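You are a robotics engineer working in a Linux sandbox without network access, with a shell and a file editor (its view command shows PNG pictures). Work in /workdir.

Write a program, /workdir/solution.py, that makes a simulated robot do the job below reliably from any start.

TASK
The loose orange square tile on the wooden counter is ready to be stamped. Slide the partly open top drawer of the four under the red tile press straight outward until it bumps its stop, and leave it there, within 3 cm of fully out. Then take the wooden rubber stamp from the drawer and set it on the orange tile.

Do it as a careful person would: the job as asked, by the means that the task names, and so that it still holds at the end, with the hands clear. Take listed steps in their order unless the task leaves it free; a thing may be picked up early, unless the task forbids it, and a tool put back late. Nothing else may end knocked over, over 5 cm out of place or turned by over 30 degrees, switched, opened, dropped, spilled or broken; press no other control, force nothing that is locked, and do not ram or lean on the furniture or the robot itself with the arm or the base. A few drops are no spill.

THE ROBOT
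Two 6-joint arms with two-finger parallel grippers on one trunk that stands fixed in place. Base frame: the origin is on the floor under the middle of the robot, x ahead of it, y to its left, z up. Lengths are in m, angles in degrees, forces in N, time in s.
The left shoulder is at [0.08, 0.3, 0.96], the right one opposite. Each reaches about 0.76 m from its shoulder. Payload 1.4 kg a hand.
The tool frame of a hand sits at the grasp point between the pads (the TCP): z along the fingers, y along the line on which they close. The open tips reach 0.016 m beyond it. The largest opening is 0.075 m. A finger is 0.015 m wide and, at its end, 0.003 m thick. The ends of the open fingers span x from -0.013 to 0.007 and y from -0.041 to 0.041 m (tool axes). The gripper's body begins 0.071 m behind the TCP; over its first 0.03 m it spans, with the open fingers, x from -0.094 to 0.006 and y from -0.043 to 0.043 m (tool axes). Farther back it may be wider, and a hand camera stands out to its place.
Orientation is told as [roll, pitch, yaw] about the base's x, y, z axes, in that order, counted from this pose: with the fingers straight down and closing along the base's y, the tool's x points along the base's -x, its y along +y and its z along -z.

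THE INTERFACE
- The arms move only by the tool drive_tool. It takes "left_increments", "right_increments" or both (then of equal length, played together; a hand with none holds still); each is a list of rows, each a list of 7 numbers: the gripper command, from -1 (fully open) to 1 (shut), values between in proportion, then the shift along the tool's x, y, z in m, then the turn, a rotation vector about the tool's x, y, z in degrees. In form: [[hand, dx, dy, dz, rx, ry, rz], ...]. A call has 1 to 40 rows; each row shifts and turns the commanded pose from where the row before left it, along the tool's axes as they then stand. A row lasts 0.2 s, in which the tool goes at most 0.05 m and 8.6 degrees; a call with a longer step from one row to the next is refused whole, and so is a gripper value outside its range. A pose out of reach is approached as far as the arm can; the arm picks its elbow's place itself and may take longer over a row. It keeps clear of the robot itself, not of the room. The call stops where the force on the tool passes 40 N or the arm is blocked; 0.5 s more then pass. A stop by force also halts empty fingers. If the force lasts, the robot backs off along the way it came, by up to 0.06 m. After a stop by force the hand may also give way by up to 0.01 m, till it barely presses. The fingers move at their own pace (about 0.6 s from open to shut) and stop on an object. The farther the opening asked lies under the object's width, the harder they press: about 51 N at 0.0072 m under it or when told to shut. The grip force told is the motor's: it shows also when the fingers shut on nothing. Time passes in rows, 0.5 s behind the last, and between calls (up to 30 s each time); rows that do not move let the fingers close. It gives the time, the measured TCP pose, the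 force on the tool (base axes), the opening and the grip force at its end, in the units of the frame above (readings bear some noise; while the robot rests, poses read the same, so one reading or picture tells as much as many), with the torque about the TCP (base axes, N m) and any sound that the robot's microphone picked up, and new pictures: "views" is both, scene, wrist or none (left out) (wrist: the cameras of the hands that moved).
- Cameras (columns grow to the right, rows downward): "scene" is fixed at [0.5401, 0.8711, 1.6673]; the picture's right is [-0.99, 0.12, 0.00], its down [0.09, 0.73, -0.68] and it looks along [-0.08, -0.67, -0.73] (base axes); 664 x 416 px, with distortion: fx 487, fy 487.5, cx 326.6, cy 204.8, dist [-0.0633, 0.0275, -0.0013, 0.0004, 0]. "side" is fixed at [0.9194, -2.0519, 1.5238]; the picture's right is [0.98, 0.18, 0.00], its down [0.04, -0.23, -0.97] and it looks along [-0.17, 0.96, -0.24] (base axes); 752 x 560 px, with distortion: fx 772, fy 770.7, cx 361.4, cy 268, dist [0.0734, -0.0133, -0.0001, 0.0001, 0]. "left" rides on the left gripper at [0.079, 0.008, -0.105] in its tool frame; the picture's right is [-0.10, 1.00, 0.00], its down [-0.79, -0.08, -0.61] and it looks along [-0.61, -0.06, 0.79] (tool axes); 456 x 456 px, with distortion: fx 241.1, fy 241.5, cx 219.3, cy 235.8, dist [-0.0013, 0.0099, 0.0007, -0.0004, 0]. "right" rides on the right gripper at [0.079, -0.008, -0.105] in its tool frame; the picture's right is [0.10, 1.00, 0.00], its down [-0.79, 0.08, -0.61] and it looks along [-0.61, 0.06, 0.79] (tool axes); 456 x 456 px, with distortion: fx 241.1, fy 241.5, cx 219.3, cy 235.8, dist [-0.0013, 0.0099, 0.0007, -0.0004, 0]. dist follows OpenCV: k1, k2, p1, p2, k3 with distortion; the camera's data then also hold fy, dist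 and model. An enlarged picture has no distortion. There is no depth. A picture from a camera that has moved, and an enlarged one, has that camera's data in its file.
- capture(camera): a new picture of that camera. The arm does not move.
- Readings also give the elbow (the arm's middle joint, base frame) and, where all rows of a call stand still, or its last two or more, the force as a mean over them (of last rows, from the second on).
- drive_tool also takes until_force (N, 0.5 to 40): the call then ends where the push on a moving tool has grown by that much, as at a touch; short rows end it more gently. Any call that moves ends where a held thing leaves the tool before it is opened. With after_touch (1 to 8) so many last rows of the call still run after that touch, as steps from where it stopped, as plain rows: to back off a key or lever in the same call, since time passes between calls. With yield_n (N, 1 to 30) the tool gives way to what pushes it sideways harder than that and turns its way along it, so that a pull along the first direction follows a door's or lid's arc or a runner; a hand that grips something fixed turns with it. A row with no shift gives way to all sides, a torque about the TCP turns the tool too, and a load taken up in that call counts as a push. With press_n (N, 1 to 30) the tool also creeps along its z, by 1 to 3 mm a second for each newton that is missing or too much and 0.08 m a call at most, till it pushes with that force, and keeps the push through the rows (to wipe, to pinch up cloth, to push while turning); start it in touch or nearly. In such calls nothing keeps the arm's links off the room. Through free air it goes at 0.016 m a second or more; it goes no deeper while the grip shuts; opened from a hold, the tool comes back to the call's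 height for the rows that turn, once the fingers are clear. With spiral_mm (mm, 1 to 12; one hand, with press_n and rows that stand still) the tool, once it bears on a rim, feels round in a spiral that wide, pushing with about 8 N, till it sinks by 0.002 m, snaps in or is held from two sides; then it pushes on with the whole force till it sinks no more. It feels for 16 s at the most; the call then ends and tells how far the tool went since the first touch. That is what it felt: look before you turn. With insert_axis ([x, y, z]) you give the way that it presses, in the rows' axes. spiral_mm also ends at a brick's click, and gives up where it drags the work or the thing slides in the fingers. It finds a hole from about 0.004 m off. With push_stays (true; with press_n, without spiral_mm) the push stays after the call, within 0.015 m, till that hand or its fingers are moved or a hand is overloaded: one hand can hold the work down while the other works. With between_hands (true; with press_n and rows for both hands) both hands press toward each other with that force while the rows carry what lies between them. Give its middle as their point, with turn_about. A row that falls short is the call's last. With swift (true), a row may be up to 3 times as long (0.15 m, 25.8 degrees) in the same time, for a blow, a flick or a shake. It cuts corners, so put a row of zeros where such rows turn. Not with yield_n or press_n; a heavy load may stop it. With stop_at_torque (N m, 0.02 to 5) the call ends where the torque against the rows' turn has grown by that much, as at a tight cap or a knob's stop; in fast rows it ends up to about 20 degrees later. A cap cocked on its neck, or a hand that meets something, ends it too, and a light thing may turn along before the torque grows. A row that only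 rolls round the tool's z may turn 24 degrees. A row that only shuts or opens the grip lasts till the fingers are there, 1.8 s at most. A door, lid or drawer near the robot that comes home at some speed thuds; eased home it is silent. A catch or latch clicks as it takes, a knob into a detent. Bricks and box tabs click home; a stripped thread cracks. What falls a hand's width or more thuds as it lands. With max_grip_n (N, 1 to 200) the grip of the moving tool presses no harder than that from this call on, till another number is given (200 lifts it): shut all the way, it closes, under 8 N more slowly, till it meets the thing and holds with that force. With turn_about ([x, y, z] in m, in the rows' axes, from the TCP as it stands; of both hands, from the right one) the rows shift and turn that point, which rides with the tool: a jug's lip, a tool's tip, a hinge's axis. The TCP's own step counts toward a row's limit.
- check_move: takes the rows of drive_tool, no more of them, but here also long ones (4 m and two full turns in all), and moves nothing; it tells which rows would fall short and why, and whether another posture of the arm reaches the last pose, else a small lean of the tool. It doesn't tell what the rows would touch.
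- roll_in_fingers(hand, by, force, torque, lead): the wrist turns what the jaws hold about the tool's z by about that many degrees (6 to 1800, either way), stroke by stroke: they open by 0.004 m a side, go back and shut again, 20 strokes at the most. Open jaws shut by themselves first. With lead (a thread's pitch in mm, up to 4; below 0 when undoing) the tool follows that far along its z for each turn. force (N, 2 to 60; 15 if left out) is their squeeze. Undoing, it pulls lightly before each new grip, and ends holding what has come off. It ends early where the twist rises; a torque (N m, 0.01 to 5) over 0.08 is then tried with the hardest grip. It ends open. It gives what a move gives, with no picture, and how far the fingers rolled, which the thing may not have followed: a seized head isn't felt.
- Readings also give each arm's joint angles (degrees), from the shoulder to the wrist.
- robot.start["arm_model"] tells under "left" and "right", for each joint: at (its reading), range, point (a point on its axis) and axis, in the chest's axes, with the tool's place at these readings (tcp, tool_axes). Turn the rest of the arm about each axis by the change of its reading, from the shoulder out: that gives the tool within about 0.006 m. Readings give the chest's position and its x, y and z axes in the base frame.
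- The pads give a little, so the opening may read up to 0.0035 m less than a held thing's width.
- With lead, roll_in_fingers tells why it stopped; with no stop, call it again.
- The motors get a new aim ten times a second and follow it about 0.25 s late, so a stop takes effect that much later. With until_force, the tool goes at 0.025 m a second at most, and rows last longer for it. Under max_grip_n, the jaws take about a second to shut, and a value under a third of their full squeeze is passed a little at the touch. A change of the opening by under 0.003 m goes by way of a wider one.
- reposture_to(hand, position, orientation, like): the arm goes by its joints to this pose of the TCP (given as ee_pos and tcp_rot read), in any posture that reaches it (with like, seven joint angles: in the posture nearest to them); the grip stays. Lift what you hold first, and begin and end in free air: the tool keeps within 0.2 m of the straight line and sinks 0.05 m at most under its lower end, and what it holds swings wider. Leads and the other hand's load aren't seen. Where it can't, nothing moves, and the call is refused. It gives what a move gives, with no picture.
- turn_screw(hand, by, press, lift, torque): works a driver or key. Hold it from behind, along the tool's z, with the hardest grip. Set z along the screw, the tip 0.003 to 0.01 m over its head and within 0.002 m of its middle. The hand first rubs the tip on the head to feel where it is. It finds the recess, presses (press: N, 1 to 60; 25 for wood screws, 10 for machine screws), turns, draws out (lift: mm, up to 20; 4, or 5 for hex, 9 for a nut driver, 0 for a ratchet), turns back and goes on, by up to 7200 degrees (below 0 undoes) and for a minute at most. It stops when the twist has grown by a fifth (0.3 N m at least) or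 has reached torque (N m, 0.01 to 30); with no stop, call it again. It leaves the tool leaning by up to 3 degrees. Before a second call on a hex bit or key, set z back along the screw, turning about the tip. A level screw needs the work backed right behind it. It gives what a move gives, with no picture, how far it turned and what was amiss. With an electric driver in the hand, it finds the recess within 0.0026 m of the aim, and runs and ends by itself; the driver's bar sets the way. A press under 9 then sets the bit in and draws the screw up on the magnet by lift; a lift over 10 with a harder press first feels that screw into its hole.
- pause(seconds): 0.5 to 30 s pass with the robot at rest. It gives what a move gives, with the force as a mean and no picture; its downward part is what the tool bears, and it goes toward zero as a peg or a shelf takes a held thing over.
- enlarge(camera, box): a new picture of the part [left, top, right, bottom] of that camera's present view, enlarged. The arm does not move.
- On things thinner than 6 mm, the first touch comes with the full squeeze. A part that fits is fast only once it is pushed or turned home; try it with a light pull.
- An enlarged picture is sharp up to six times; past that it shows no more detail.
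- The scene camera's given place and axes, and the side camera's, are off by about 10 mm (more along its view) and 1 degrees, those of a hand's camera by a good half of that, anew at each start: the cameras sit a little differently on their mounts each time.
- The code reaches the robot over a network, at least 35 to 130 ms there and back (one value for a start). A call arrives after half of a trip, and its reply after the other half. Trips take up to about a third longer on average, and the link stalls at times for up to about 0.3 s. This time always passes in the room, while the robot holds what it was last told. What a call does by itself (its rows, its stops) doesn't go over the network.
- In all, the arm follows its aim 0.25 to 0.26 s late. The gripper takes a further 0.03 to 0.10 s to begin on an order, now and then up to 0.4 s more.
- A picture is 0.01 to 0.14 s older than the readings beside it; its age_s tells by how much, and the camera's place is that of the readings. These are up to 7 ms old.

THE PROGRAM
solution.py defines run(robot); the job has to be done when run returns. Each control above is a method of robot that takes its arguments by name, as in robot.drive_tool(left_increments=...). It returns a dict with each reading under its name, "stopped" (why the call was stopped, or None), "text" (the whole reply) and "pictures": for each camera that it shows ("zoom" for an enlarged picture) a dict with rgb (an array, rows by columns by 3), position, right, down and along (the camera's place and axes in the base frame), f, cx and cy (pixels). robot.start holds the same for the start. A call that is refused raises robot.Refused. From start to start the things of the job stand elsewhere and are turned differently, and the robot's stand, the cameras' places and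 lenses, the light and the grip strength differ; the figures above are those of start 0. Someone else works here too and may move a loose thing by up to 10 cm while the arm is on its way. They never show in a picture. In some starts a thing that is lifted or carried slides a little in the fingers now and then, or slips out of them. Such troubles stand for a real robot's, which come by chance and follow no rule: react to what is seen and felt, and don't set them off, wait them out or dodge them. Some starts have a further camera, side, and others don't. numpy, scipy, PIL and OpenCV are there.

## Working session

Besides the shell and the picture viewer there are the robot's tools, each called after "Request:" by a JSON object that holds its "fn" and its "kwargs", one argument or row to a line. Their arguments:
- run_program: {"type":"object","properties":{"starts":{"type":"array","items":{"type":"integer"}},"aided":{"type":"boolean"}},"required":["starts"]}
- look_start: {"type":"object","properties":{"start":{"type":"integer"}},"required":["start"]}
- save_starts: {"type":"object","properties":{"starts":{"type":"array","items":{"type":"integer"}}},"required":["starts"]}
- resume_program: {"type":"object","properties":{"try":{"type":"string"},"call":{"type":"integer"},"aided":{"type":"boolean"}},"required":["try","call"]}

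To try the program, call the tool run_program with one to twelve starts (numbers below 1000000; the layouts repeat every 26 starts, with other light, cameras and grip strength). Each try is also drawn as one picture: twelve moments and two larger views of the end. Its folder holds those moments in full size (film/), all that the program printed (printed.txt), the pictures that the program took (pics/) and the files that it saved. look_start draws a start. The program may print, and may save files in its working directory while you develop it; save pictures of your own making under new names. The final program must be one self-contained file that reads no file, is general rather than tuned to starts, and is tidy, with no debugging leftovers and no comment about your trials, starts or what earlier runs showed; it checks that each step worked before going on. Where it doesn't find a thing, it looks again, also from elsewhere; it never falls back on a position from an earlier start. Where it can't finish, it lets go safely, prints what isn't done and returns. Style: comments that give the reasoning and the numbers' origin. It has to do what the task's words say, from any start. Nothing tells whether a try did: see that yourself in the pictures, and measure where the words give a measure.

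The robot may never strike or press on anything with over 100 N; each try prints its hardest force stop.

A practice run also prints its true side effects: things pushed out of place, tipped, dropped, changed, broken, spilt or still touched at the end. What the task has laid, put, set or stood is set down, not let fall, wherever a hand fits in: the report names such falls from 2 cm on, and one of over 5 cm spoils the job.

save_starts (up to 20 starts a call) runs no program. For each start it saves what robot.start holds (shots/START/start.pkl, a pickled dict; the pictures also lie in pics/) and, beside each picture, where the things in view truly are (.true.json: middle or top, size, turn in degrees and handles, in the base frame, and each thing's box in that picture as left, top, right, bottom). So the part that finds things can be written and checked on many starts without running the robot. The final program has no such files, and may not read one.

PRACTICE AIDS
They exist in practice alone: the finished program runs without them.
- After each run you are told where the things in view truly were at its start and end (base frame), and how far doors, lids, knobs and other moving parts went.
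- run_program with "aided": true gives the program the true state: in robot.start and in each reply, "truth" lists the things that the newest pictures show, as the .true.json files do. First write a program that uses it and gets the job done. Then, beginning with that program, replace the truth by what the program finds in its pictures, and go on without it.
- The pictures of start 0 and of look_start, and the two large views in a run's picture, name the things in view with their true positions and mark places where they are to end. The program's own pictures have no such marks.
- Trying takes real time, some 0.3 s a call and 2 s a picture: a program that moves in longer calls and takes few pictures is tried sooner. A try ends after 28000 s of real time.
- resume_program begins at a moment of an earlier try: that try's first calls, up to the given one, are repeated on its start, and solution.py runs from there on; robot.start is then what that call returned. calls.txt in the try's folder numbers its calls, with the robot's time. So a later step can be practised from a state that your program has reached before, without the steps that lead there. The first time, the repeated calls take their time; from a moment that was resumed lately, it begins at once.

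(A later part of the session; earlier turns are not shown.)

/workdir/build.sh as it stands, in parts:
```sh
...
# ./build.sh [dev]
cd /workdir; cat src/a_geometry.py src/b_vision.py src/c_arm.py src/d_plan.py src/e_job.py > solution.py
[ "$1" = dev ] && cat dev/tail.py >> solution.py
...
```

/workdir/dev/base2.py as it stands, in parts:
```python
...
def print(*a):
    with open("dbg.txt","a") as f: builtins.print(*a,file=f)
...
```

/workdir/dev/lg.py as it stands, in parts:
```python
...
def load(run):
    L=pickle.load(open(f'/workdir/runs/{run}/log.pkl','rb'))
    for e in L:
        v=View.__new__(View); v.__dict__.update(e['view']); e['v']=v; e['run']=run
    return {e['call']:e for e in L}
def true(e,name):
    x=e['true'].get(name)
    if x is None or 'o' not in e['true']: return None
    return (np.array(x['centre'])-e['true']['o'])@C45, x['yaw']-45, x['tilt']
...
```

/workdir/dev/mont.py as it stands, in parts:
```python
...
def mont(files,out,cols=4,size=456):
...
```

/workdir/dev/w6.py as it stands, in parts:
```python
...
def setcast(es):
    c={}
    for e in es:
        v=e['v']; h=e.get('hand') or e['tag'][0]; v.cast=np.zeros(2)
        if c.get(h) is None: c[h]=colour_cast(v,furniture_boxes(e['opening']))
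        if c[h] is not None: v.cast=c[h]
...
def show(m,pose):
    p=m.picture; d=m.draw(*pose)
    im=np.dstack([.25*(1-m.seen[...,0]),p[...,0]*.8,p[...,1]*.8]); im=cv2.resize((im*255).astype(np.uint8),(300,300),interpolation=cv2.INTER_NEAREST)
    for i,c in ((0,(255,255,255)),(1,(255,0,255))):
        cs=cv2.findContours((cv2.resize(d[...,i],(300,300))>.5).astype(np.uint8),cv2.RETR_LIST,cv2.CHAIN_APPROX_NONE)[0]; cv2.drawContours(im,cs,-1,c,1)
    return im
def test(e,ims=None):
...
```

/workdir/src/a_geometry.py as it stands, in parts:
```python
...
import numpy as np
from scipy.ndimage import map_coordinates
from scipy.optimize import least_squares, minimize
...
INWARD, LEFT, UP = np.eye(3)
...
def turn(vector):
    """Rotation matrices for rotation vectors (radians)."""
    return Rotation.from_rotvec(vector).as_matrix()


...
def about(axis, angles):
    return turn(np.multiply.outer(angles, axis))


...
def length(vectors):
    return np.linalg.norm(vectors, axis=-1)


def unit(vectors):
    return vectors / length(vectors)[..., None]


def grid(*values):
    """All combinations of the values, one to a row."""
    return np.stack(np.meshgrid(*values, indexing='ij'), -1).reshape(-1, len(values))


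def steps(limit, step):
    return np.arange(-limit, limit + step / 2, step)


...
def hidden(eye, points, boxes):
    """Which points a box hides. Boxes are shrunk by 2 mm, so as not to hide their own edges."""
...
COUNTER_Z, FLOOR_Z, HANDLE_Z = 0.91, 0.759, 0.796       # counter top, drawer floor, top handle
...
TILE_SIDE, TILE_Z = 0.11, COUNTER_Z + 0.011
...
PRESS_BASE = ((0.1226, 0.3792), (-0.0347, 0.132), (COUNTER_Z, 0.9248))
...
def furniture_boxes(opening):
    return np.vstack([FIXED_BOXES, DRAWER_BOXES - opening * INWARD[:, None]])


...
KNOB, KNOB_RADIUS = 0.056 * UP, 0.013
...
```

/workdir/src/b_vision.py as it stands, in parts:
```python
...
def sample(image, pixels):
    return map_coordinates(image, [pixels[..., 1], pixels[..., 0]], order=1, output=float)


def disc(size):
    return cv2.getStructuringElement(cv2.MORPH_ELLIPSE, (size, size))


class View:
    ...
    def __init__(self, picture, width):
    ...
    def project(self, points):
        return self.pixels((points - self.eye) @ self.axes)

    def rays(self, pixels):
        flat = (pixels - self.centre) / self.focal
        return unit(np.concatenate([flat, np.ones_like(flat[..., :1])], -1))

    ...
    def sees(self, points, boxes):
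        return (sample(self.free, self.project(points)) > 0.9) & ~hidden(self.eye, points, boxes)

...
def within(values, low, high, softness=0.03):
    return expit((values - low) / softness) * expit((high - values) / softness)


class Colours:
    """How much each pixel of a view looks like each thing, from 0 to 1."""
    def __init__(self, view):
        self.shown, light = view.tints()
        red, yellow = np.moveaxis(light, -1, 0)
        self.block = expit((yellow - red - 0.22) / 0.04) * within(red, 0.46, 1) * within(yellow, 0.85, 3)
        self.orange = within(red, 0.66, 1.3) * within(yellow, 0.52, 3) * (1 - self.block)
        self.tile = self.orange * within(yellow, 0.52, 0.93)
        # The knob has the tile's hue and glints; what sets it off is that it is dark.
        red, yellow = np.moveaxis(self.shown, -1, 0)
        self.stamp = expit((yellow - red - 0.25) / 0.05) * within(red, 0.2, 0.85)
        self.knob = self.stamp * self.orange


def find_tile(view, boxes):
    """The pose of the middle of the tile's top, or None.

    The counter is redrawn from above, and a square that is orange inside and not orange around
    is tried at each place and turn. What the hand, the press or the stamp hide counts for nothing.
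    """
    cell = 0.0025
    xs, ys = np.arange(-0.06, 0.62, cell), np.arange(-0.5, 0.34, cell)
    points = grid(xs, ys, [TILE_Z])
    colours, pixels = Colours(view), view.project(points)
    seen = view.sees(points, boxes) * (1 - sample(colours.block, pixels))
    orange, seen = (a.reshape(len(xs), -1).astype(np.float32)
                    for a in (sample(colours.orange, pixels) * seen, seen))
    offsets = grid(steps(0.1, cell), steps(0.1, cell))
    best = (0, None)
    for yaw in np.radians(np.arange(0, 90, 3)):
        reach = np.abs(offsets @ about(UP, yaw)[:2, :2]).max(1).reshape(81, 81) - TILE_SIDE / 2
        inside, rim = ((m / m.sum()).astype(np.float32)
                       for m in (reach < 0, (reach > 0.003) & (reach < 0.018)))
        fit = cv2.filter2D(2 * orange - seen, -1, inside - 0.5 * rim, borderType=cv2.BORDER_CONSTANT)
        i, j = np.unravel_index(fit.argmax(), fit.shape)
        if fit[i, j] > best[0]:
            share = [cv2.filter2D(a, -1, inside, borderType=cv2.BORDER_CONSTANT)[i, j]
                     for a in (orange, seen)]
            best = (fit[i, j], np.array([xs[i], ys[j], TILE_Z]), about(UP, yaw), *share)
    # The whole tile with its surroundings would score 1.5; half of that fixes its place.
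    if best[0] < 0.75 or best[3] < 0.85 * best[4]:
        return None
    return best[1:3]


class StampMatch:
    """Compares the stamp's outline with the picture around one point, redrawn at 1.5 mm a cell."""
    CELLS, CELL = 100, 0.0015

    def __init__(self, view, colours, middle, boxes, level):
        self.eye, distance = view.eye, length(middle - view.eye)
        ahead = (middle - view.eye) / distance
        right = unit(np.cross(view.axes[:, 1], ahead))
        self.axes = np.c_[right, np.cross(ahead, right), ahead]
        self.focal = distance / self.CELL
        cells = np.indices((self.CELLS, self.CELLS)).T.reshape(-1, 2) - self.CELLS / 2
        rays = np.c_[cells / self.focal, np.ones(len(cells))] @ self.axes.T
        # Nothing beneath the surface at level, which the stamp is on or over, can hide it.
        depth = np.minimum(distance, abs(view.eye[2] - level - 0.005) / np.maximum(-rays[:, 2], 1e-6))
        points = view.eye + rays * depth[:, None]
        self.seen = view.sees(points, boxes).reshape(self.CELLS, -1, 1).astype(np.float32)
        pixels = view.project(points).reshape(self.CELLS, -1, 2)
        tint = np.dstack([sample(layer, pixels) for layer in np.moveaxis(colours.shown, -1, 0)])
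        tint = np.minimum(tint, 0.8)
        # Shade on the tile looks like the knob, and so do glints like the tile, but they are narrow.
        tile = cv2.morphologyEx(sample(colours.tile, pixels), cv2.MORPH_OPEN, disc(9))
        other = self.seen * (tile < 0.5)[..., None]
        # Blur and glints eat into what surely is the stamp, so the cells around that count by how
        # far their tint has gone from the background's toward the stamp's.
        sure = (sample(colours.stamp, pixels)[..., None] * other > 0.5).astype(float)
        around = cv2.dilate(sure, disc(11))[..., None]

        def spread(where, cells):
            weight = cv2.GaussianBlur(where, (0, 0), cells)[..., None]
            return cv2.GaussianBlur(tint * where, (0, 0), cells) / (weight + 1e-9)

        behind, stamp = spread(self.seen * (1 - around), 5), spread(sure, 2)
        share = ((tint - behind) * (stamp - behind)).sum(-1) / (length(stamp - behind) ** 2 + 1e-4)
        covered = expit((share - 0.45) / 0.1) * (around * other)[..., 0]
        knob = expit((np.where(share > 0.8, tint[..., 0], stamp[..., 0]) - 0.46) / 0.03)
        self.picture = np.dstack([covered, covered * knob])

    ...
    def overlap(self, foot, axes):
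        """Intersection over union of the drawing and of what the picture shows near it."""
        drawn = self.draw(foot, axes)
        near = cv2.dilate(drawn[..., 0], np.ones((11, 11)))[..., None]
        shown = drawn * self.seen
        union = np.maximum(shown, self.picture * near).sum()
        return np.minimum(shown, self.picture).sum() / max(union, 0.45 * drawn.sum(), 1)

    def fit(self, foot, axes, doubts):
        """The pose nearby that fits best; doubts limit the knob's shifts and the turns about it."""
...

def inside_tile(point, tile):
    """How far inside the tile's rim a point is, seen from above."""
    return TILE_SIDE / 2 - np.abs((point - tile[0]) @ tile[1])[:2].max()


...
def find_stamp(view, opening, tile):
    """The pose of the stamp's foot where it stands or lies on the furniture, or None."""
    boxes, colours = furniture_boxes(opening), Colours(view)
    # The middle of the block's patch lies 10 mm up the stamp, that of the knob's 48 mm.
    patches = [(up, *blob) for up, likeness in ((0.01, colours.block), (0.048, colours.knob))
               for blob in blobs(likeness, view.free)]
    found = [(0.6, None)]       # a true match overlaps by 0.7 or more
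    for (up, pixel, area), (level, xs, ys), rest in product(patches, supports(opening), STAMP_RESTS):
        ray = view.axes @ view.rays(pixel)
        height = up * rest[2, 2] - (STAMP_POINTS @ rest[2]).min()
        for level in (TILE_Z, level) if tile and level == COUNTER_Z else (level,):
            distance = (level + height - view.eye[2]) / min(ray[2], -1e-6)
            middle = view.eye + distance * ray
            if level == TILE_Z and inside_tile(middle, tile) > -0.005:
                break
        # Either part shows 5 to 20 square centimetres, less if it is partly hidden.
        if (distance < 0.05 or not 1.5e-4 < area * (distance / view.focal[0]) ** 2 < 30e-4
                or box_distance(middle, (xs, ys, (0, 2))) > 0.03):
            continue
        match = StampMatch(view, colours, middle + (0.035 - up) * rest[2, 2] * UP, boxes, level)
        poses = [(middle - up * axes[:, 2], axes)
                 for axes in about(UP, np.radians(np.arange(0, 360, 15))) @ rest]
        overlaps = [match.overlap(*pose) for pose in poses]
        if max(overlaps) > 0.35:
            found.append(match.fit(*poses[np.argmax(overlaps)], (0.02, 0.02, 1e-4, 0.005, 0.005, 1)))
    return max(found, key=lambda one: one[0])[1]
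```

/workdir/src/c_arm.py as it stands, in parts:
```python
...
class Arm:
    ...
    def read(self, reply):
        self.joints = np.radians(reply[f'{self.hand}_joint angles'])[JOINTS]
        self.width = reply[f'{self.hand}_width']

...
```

View /workdir/dev/v.png

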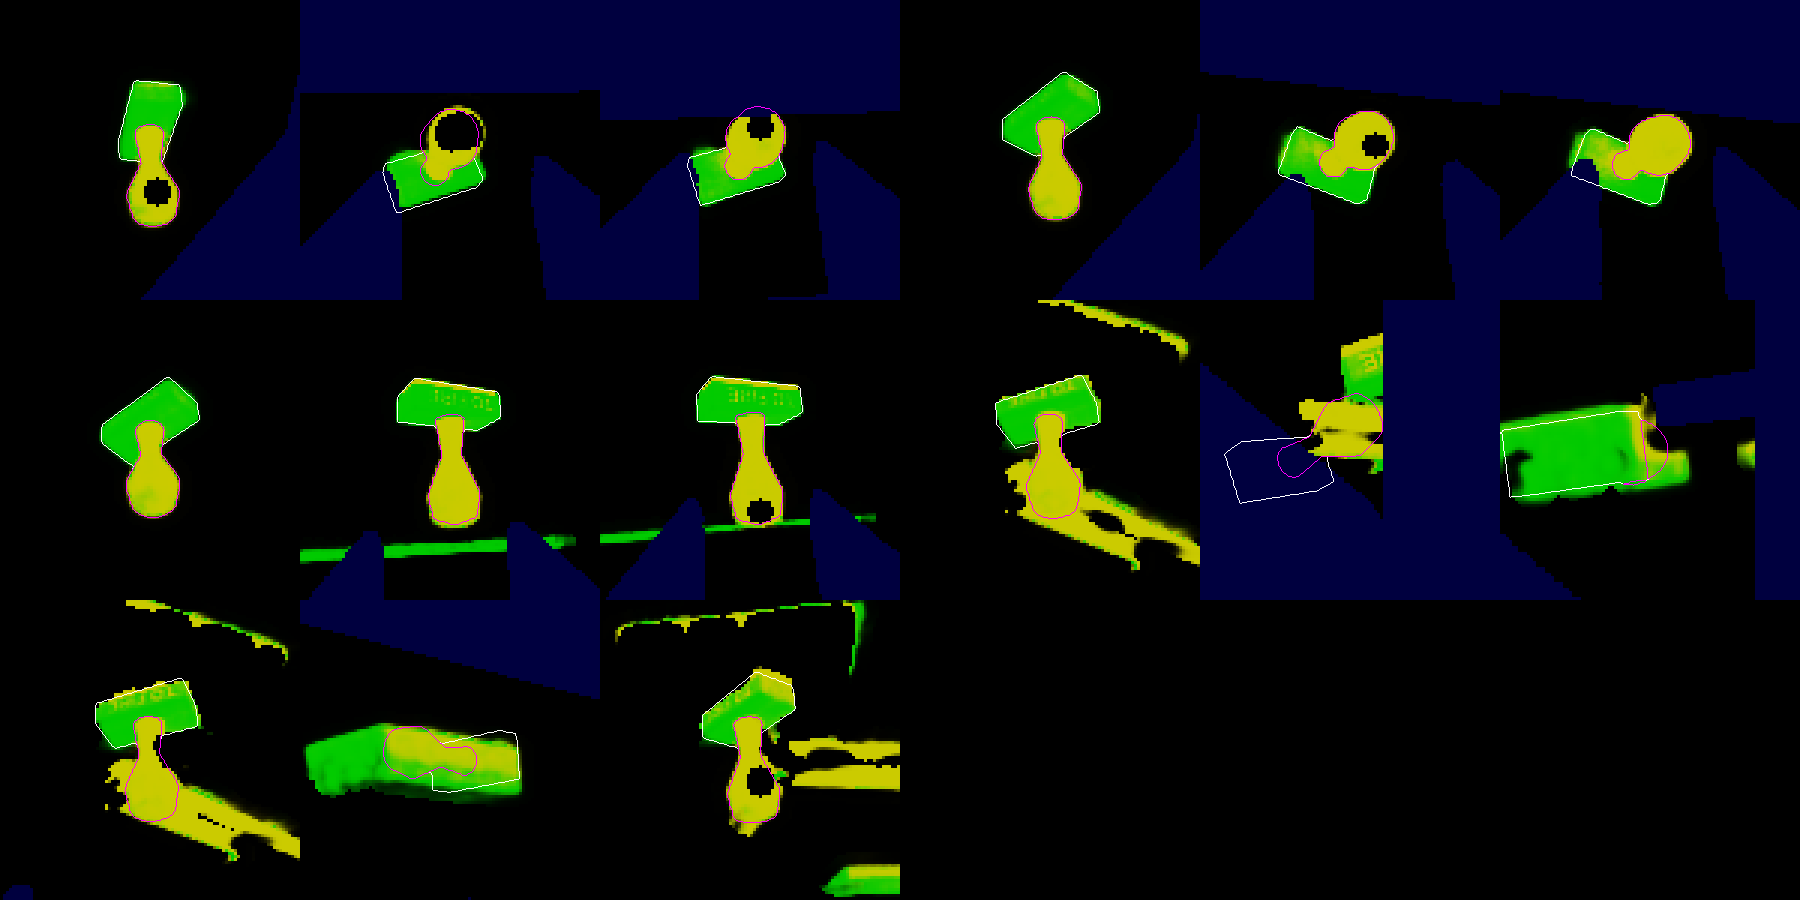

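```bash
cd /workdir && python - <<'EOF'
p='src/b_vision.py'; s=open(p).read()
s=s.replace("""        self.tile = self.orange * within(yellow, 0.52, 0.93)
""","""        self.tile = self.orange * within(yellow, 0.52, 0.93)
        press = expit((red - yellow - 0.4) / 0.04) * expit((red - 0.8) / 0.04)
""")
s=s.replace("* within(red, 0.2, 0.85)\n","* within(red, 0.2, 0.85) * (1 - press)\n")
s=s.replace("def __init__(self, view, colours, middle, boxes, level):","def __init__(self, view, colours, middle, boxes, level, tile):")
a=s.index("        # Shade on the tile looks"); b=s.index("        # Blur and glints")
s=s[:a]+'''        other = self.seen
        if tile:        # its shade looks like the knob; so do glints like it, but they are narrow
            behind = view.eye + rays * ((view.eye[2] - TILE_Z) / np.maximum(-rays[:, 2:], 1e-6))
            shade = cv2.morphologyEx(sample(colours.tile, pixels), cv2.MORPH_OPEN, disc(9)) > 0.5
            shade &= inside_tile(behind, tile).reshape(shade.shape) > -0.012
            other = self.seen * (binary_fill_holes(~shade & (self.seen[..., 0] > 0)))[..., None]
'''+s[b:]
s=s.replace("other = self.seen * (binary_fill_holes(~shade & (self.seen[..., 0] > 0)))[..., None]","other = self.seen * ~shade[..., None]")
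s=s.replace("""        sure = (sample(colours.stamp, pixels)[..., None] * other > 0.5).astype(float)
""","""        sure = binary_fill_holes(sample(colours.stamp, pixels) * other[..., 0] > 0.5)[..., None] * 1.0
""")
s=s.replace("(around * other)[..., 0]","(around * np.maximum(other, sure))[..., 0]")
s=s.replace("* UP, boxes, level)\n","* UP, boxes, level, tile)\n")
s=s.replace("[:2].max()\n","[..., :2].max(-1)\n").replace("How far inside the tile's rim a point is","How far inside the tile's rim points are").replace("def inside_tile(point, tile)","def inside_tile(points, tile)").replace("np.abs((point - tile[0])","np.abs((points - tile[0])")
a=s.index("def find_tile("); b=s.index("class StampMatch")
s=s[:a]+'''def find_tile(view, boxes):
    """The pose of the middle of the tile's top, or None.

    The counter is redrawn from above, and a square that is orange inside and not orange around
    is tried at each place and turn. What the hand, the press or the stamp hide counts for nothing.
    """
    cell = 0.0025
    xs, ys = np.arange(-0.06, 0.62, cell), np.arange(-0.5, 0.34, cell)
    # At half its height the tile's outline is even about its middle, from whichever side it is seen.
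    points = grid(xs, ys, [(TILE_Z + COUNTER_Z) / 2])
    colours, pixels = Colours(view), view.project(points)
    seen = view.sees(points, boxes) * (1 - sample(colours.block, pixels))
    seen *= unit(view.eye - points)[:, 2] > 0.3        # a glancing view smears the outline
    orange, seen = (a.reshape(len(xs), -1).astype(np.float32)
                    for a in (sample(colours.orange, pixels) * seen, seen))
    offsets = grid(steps(0.1, cell), steps(0.1, cell))
    turns, fits = about(UP, np.radians(np.arange(0, 90, 3))), []
    for axes in turns:
        reach = np.abs(offsets @ axes[:2, :2]).max(1).reshape(81, 81) - TILE_SIDE / 2
        inside, rim = (m / m.sum() for m in (reach < 0, (reach > 0.003) & (reach < 0.018)))
        fits.append(cv2.filter2D(2 * orange - seen, -1, inside - 0.5 * rim,
                                 borderType=cv2.BORDER_CONSTANT).ravel())
    fits = np.array(fits)
    # The whole tile with its surroundings would score 1.5. A third of it will do, if all the
    # places that fit nearly as well lie close together.
    near = points[fits.max(0) > fits.max() - 0.04]
    middle = near.mean(0)
    tile = np.r_[middle[:2], TILE_Z], turns[fits.max(1).argmax()]
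    inside = inside_tile(points, tile) > 0
    if (fits.max() < 0.4 or length(near - middle).max() > 0.012
            or orange.ravel()[inside].sum() < 0.8 * seen.ravel()[inside].sum()):
        return None
    return tile


'''+s[b:]
open(p,'w').write(s)
p='src/a_geometry.py'; s=open(p).read()
s=s.replace('import map_coordinates','import binary_fill_holes, map_coordinates')
open(p,'w').write(s)
EOF
cd dev && python w6.py
```

```text
0 |L1 T[ 4 -3] |L2 T[ 5 -9] S[ 1 -4  0]0 0.86/0.60 0.6s |L3 TNone S[ 2 -5  0]-2 0.88/0.66 0.6s |R6 TNone S[4 1 0]2 0.82/0.55 0.5s
1 |L1 T[ 2 -3] |L2 T[ 2 -4] S[ 1 -3  0]2 0.88/0.64 0.6s |L3 TNone S[ 2 -3  0]1 0.90/0.63 0.5s |R6 TNone S[3 1 0]-5 0.84/0.52 0.6s
3 |L1 T[ 4 -4] |L2 T[ 4 -5] S[ 2 -3  0]0 0.90/0.64 0.6s |L3 TNone S[ 4 -3  0]0 0.91/0.68 0.5s |R6 TNone S[5 0 0]-7 0.73/0.48 0.5s
4 |L1 T[ 3 -5] |L2 T[ 5 -4] S[ 3 -5  0]1 0.87/0.60 0.4s |L3 TNone S[ 1 -6  0]0 0.91/0.60 0.5s |R6 TNone S[6 0 0]-1 0.84/0.55 0.4s
8 |L1 T[ 3 -5] |L2 T[ 4 -7] S[ 1 -3  0]-2 0.89/0.56 0.6s |L3 TNone S[ 0 -5  0]0 0.89/0.60 0.5s |R6 TNone S[3 1 0]-3 0.81/0.56 0.3s
10 |L1 T[ 3 -3] |L2 T[ 3 -5] S[ 2 -3  0]0 0.92/0.68 0.6s |L3 TNone S[ 1 -3  0]0 0.93/0.70 0.8s |R6 TNone S[2 0 0]0 0.87/0.68 0.5s
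11 |L1 T[ 5 -3] |L2 T[ 6 -9] S[ 1 -3  0]7 0.86/0.65 0.5s |L3 TNone S[ 2 -3  0]0 0.91/0.76 0.5s |R6 TNone S[4 1 0]-8 0.76/0.69 0.4s
12 |L1 T[ 2 -4] |L2 T[ 3 -4] S[ 2 -3  0]0 0.89/0.80 0.5s |L3 TNone S[ 1 -2  0]0 0.92/0.63 0.6s |R6 TNone S[4 0 0]-1 0.84/0.52 0.5s
13 |L1 T[ 3 -3] |L2 T[ 3 -5] S[ 2 -4  0]-1 0.91/0.58 0.5s |L3 T[-9 -3] S[ 2 -4  0]0 0.91/0.62 0.5s |R6 TNone S[4 0 0]0 0.87/0.64 0.4s
14 |L1 T[ 5 -4] |L2 T[ 6 -8] S[ 1 -4  0]1 0.87/0.68 0.4s |L3 TNone S[ 1 -4  0]0 0.91/0.68 0.6s |R6 TNone S[4 1 0]-3 0.79/0.55 0.5s
15 |L1 T[1 0] |L2 T[ 3 -8] S[ 2 -3  0]0 0.91/0.77 0.6s |L3 TNone S[ 1 -3  0]-1 0.91/0.65 0.6s |R6 TNone S[ 4 -1  0]-6 0.81/0.45 0.4s
17 |L1 T[ 3 -5] |L2 T[ 4 -5] S[ 3 -4  0]-3 0.81/0.61 0.6s |L3 T[-10  -4] S[ 3 -3  0]-1 0.86/0.63 0.5s |R6 TNone S[5 1 0]0 0.64/0.56 0.2s
18 |L1 T[ 2 -3] |L2 T[ 4 -3] S[ 2 -3  0]1 0.86/0.67 0.5s |L3 T[-12  -3] S[ 0 -4  0]1 0.92/0.67 0.8s |R6 TNone S[4 1 0]-8 0.77/0.47 0.4s
19 |L1 T[ 3 -3] |L2 T[ 3 -5] S[ 2 -3  0]0 0.91/0.80 0.4s |L3 TNone S[ 1 -3  0]0 0.90/0.61 0.5s |R6 TNone S[3 0 0]-2 0.88/0.66 0.5s
20 |L1 TNone |L2 T[2 0] S[ 2 -3  0]0 0.88/0.79 0.5s |L3 TNone S[ 0 -4  0]0 0.90/0.60 0.7s |R6 TNone S[1 0 0]-5 0.83/0.64 0.5s
22 |L1 T[3 0] |L2 T[ 1 -4] S[ 2 -4  0]0 0.87/0.74 0.5s |L3 TNone S[ 2 -4  0]0 0.89/0.61 0.5s |R6 TNone S[5 0 0]-3 0.83/0.69 0.5s
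23 |L1 T[ 3 -4] |L2 T[ 4 -4] S[ 2 -3  0]0 0.87/0.67 0.6s |L3 TNone S[ 0 -3  0]0 0.90/0.63 0.6s |R6 TNone S[3 1 0]2 0.86/0.67 0.5s
25 |L1 T[ 2 -3] |L2 T[ 1 -4] S[ 1 -3  0]0 0.87/0.64 0.5s |L3 TNone S[ 1 -3  0]-1 0.90/0.63 0.8s |R6 TNone S[4 0 0]1 0.80/0.69 0.6s
010_start2 9  T[ 3 -3]
010_start2 27  T[ 1 -1] S[ 2 -3  0]-2 0.90/0.56 0.4s
010_start2 30  TNone S[ 4  1 -1]-2 0.91/0.61 0.4s
010_start2 32  TNone S[8 3 0]-2 0.90/0.64 0.4s
010_start2 41  TNone
010_start2 43  T[ 2 -1]
010_start2 45  T[ 3 -1]
010_start4 9  T[ 4 -4]
010_start4 27  T[  0 -13] S[ 3 -3 -1]1 0.91/0.58 0.4s
010_start4 30  TNone S[1 0 0]1 0.88/0.58 0.4s
010_start4 33  TNone S[5 1 0]1 0.84/0.56 0.4s
010_start4 39  TNone
010_start4 41  T[ 2 -2]
010_start9 9  T[ 4 -3]
010_start9 27  TNone S[ 1 -3 -1]0 0.92/0.66 0.4s
010_start9 30  TNone S[1 0 0]0 0.87/0.58 0.2s
010_start9 32  TNone S[-1  1  0]1 0.86/0.57 0.2s
010_start9 39  TNone
010_start9 41  T[ 6 -2]
010_start9 43  T[ 9 -4]
010_start9 52  T[ 1 -4] S[ 1 -6  1]2 0.68/0.59 0.7s
010_start9 54  T[ -3 -15] SNone 0.45/0.45 0.3s
010_start9 56  TNone S[ 287 -422  -33]1LYING 0.62/0.62 0.1s
010_start9 58  TNone SNone 0.00/0.00 0.0s
010_start9 60  TNone SNone 0.00/0.00 0.0s
010_start9 62  T[ 1 -4] S[-1 -4  1]2 0.68/0.52 0.5s
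010_start9 64  TNone SNone 0.59/0.59 0.7s
010_start9 66  T[ 1 -4] S[ 0 -3  1]3 0.77/0.59 0.8s
```

View /workdir/dev/v.png

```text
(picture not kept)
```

```bash
cd /workdir && python - <<'EOF'
p='src/b_vision.py'; s=open(p).read()
a=s.index("        other = self.seen\n"); b=s.index("        def spread")
s=s[:a]+'''        likeness = sample(colours.stamp, pixels)
        # The shaded sides of the press's base can't be told from the knob, so they count for nothing.
        base = np.add([PRESS_BASE], [-0.008, 0.008])
        on_base = hidden(view.eye, view.eye + 2 * rays, base).reshape(likeness.shape)
        self.seen[on_base & (np.maximum(likeness, sample(colours.orange, pixels)) > 0.2)
                  & (sample(colours.block, pixels) < 0.5)] = 0
        other = self.seen
        if tile:        # its shade looks like the knob too; glints look like the tile but are narrow
            behind = view.eye + rays * ((view.eye[2] - TILE_Z) / np.maximum(-rays[:, 2:], 1e-6))
            shade = cv2.morphologyEx(sample(colours.tile, pixels), cv2.MORPH_OPEN, disc(9)) > 0.5
            shade &= inside_tile(behind, tile).reshape(shade.shape) > -0.012
            other = self.seen * ~shade[..., None]
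        # Blur and glints eat into what surely is the stamp, so the cells around that count by how
        # far their tint has gone from the background's toward the stamp's.
        sure = binary_fill_holes(likeness * other[..., 0] > 0.5)[..., None] * self.seen
        around = cv2.dilate(sure, disc(11))[..., None]

'''+s[b:]
s=s.replace("found = [(0.6, None)]       # a true match overlaps by 0.7 or more","found = [(0.68, None)]      # the stamp overlaps by 0.75 or more, other wooden things by 0.6")
open(p,'w').write(s)
EOF
cd dev && cat > w7.py <<'EOF'
from w6 import *
ims=[]
for run in sys.argv[1:]:
    L=load(run); setcast(L.values())
    for c,e in L.items():
        if e['hand']=='left' and e['load'] is None and e['opening']>.4: print(run,c,test(e,ims))
        elif e['load'] is not None:
            v=e['v']; p,R=e['pose']; foot,A=p+R@e['load'][0],R@e['load'][1]; knob=foot+A@KNOB
            tt=true(e,'terracotta tile')
            m=StampMatch(v,Colours(v),knob-A@KNOB/2,furniture_boxes(e['opening']),foot[2]-.02,(tt[0],about(UP,np.radians(tt[1]))))
            rs=[m.fit(knob-one@KNOB,one,[.004]*3+[.3]*3) for one in about(R[:,1],np.radians([0,-25,25]))@A]
            ts=true(e,'rubber stamp')
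            print(run,c,'HELD prior %.2f'%m.overlap(foot,A),*('| %.2f %s t%.0f'%(o,((q[0]+.0355*q[1][:,2]-ts[0])*1000).round(),np.degrees(np.arccos(min(1,q[1][2,2])))) for o,q in rs),'true tilt',ts[2])
            ims.append(show(m,max(rs,key=lambda x:x[0])[1]))
mont(ims,'v.png',7,250)
EOF
python w7.py 010_start2 010_start4 010_start9
```

```text
010_start2 27  T[ 1 -1] S[ 2 -3  0]-2 0.90/0.56 0.5s
010_start2 30  TNone S[ 4  1 -1]-2 0.91/0.61 0.4s
010_start2 32  TNone S[8 3 0]-2 0.90/0.64 0.4s
010_start2 41 HELD prior 0.90 | 0.96 [ 4.  5. -5.] t2 | 0.95 [ 4.  7. -5.] t6 | 0.95 [ 5.  5. -1.] t5 true tilt 3
010_start2 43 HELD prior 0.90 | 0.90 [-3. -0.  3.] t0 | 0.91 [-9.  5.  3.] t21 | 0.89 [ 0. -2.  5.] t12 true tilt 8
010_start2 45 HELD prior 0.01 | 0.02 [-19.   9.  -4.] t37 | 0.02 [-16.  10.  -2.] t40 | 0.03 [-6.  3. -9.] t49 true tilt 50
010_start4 27  T[  0 -13] S[ 3 -3 -1]1 0.91/0.58 0.5s
010_start4 30  TNone S[1 0 0]1 0.88/0.58 0.4s
010_start4 33  TNone S[5 1 0]1 0.84/0.56 0.4s
010_start4 39 HELD prior 0.73 | 0.95 [ 0. -1.  4.] t10 | 0.93 [ 1. -2.  5.] t12 | 0.88 [ 3. -1. 12.] t20 true tilt 12
010_start4 41 HELD prior 0.89 | 0.90 [-1. -4. 10.] t2 | 0.89 [-1. -4. 10.] t1 | 0.87 [ 2. -5. 15.] t14 true tilt 1
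010_start9 27  TNone S[ 1 -3 -1]0 0.92/0.66 0.5s
010_start9 30  TNone S[1 0 0]0 0.87/0.58 0.3s
010_start9 32  TNone S[-1  1  0]1 0.86/0.57 0.3s
010_start9 39 HELD prior 0.82 | 0.88 [-3.  2. -1.] t2 | 0.88 [-3.  2. -1.] t3 | 0.88 [-3.  2. -1.] t2 true tilt 2
010_start9 41 HELD prior 0.88 | 0.88 [-4. -2.  0.] t3 | 0.88 [-4. -2.  0.] t2 | 0.88 [-4. -2.  0.] t3 true tilt 3
010_start9 43 HELD prior 0.81 | 0.87 [-5. -3. -1.] t7 | 0.87 [-5. -3. -1.] t8 | 0.87 [-5. -2. -1.] t6 true tilt 7
010_start9 52  T[ 1 -4] S[ 0 -4  0]1 0.82/0.65 0.8s
010_start9 54  T[ -3 -15] SNone 0.38/0.38 0.3s
010_start9 56  TNone SNone 0.00/0.00 0.1s
010_start9 58  TNone SNone 0.00/0.00 0.0s
010_start9 60  TNone SNone 0.00/0.00 0.0s
010_start9 62  T[ 1 -4] S[-1 -4  0]1 0.75/0.59 0.6s
010_start9 64  TNone SNone 0.59/0.59 0.9s
010_start9 66  T[ 1 -4] S[ 0 -3  0]2 0.71/0.51 0.9s
```

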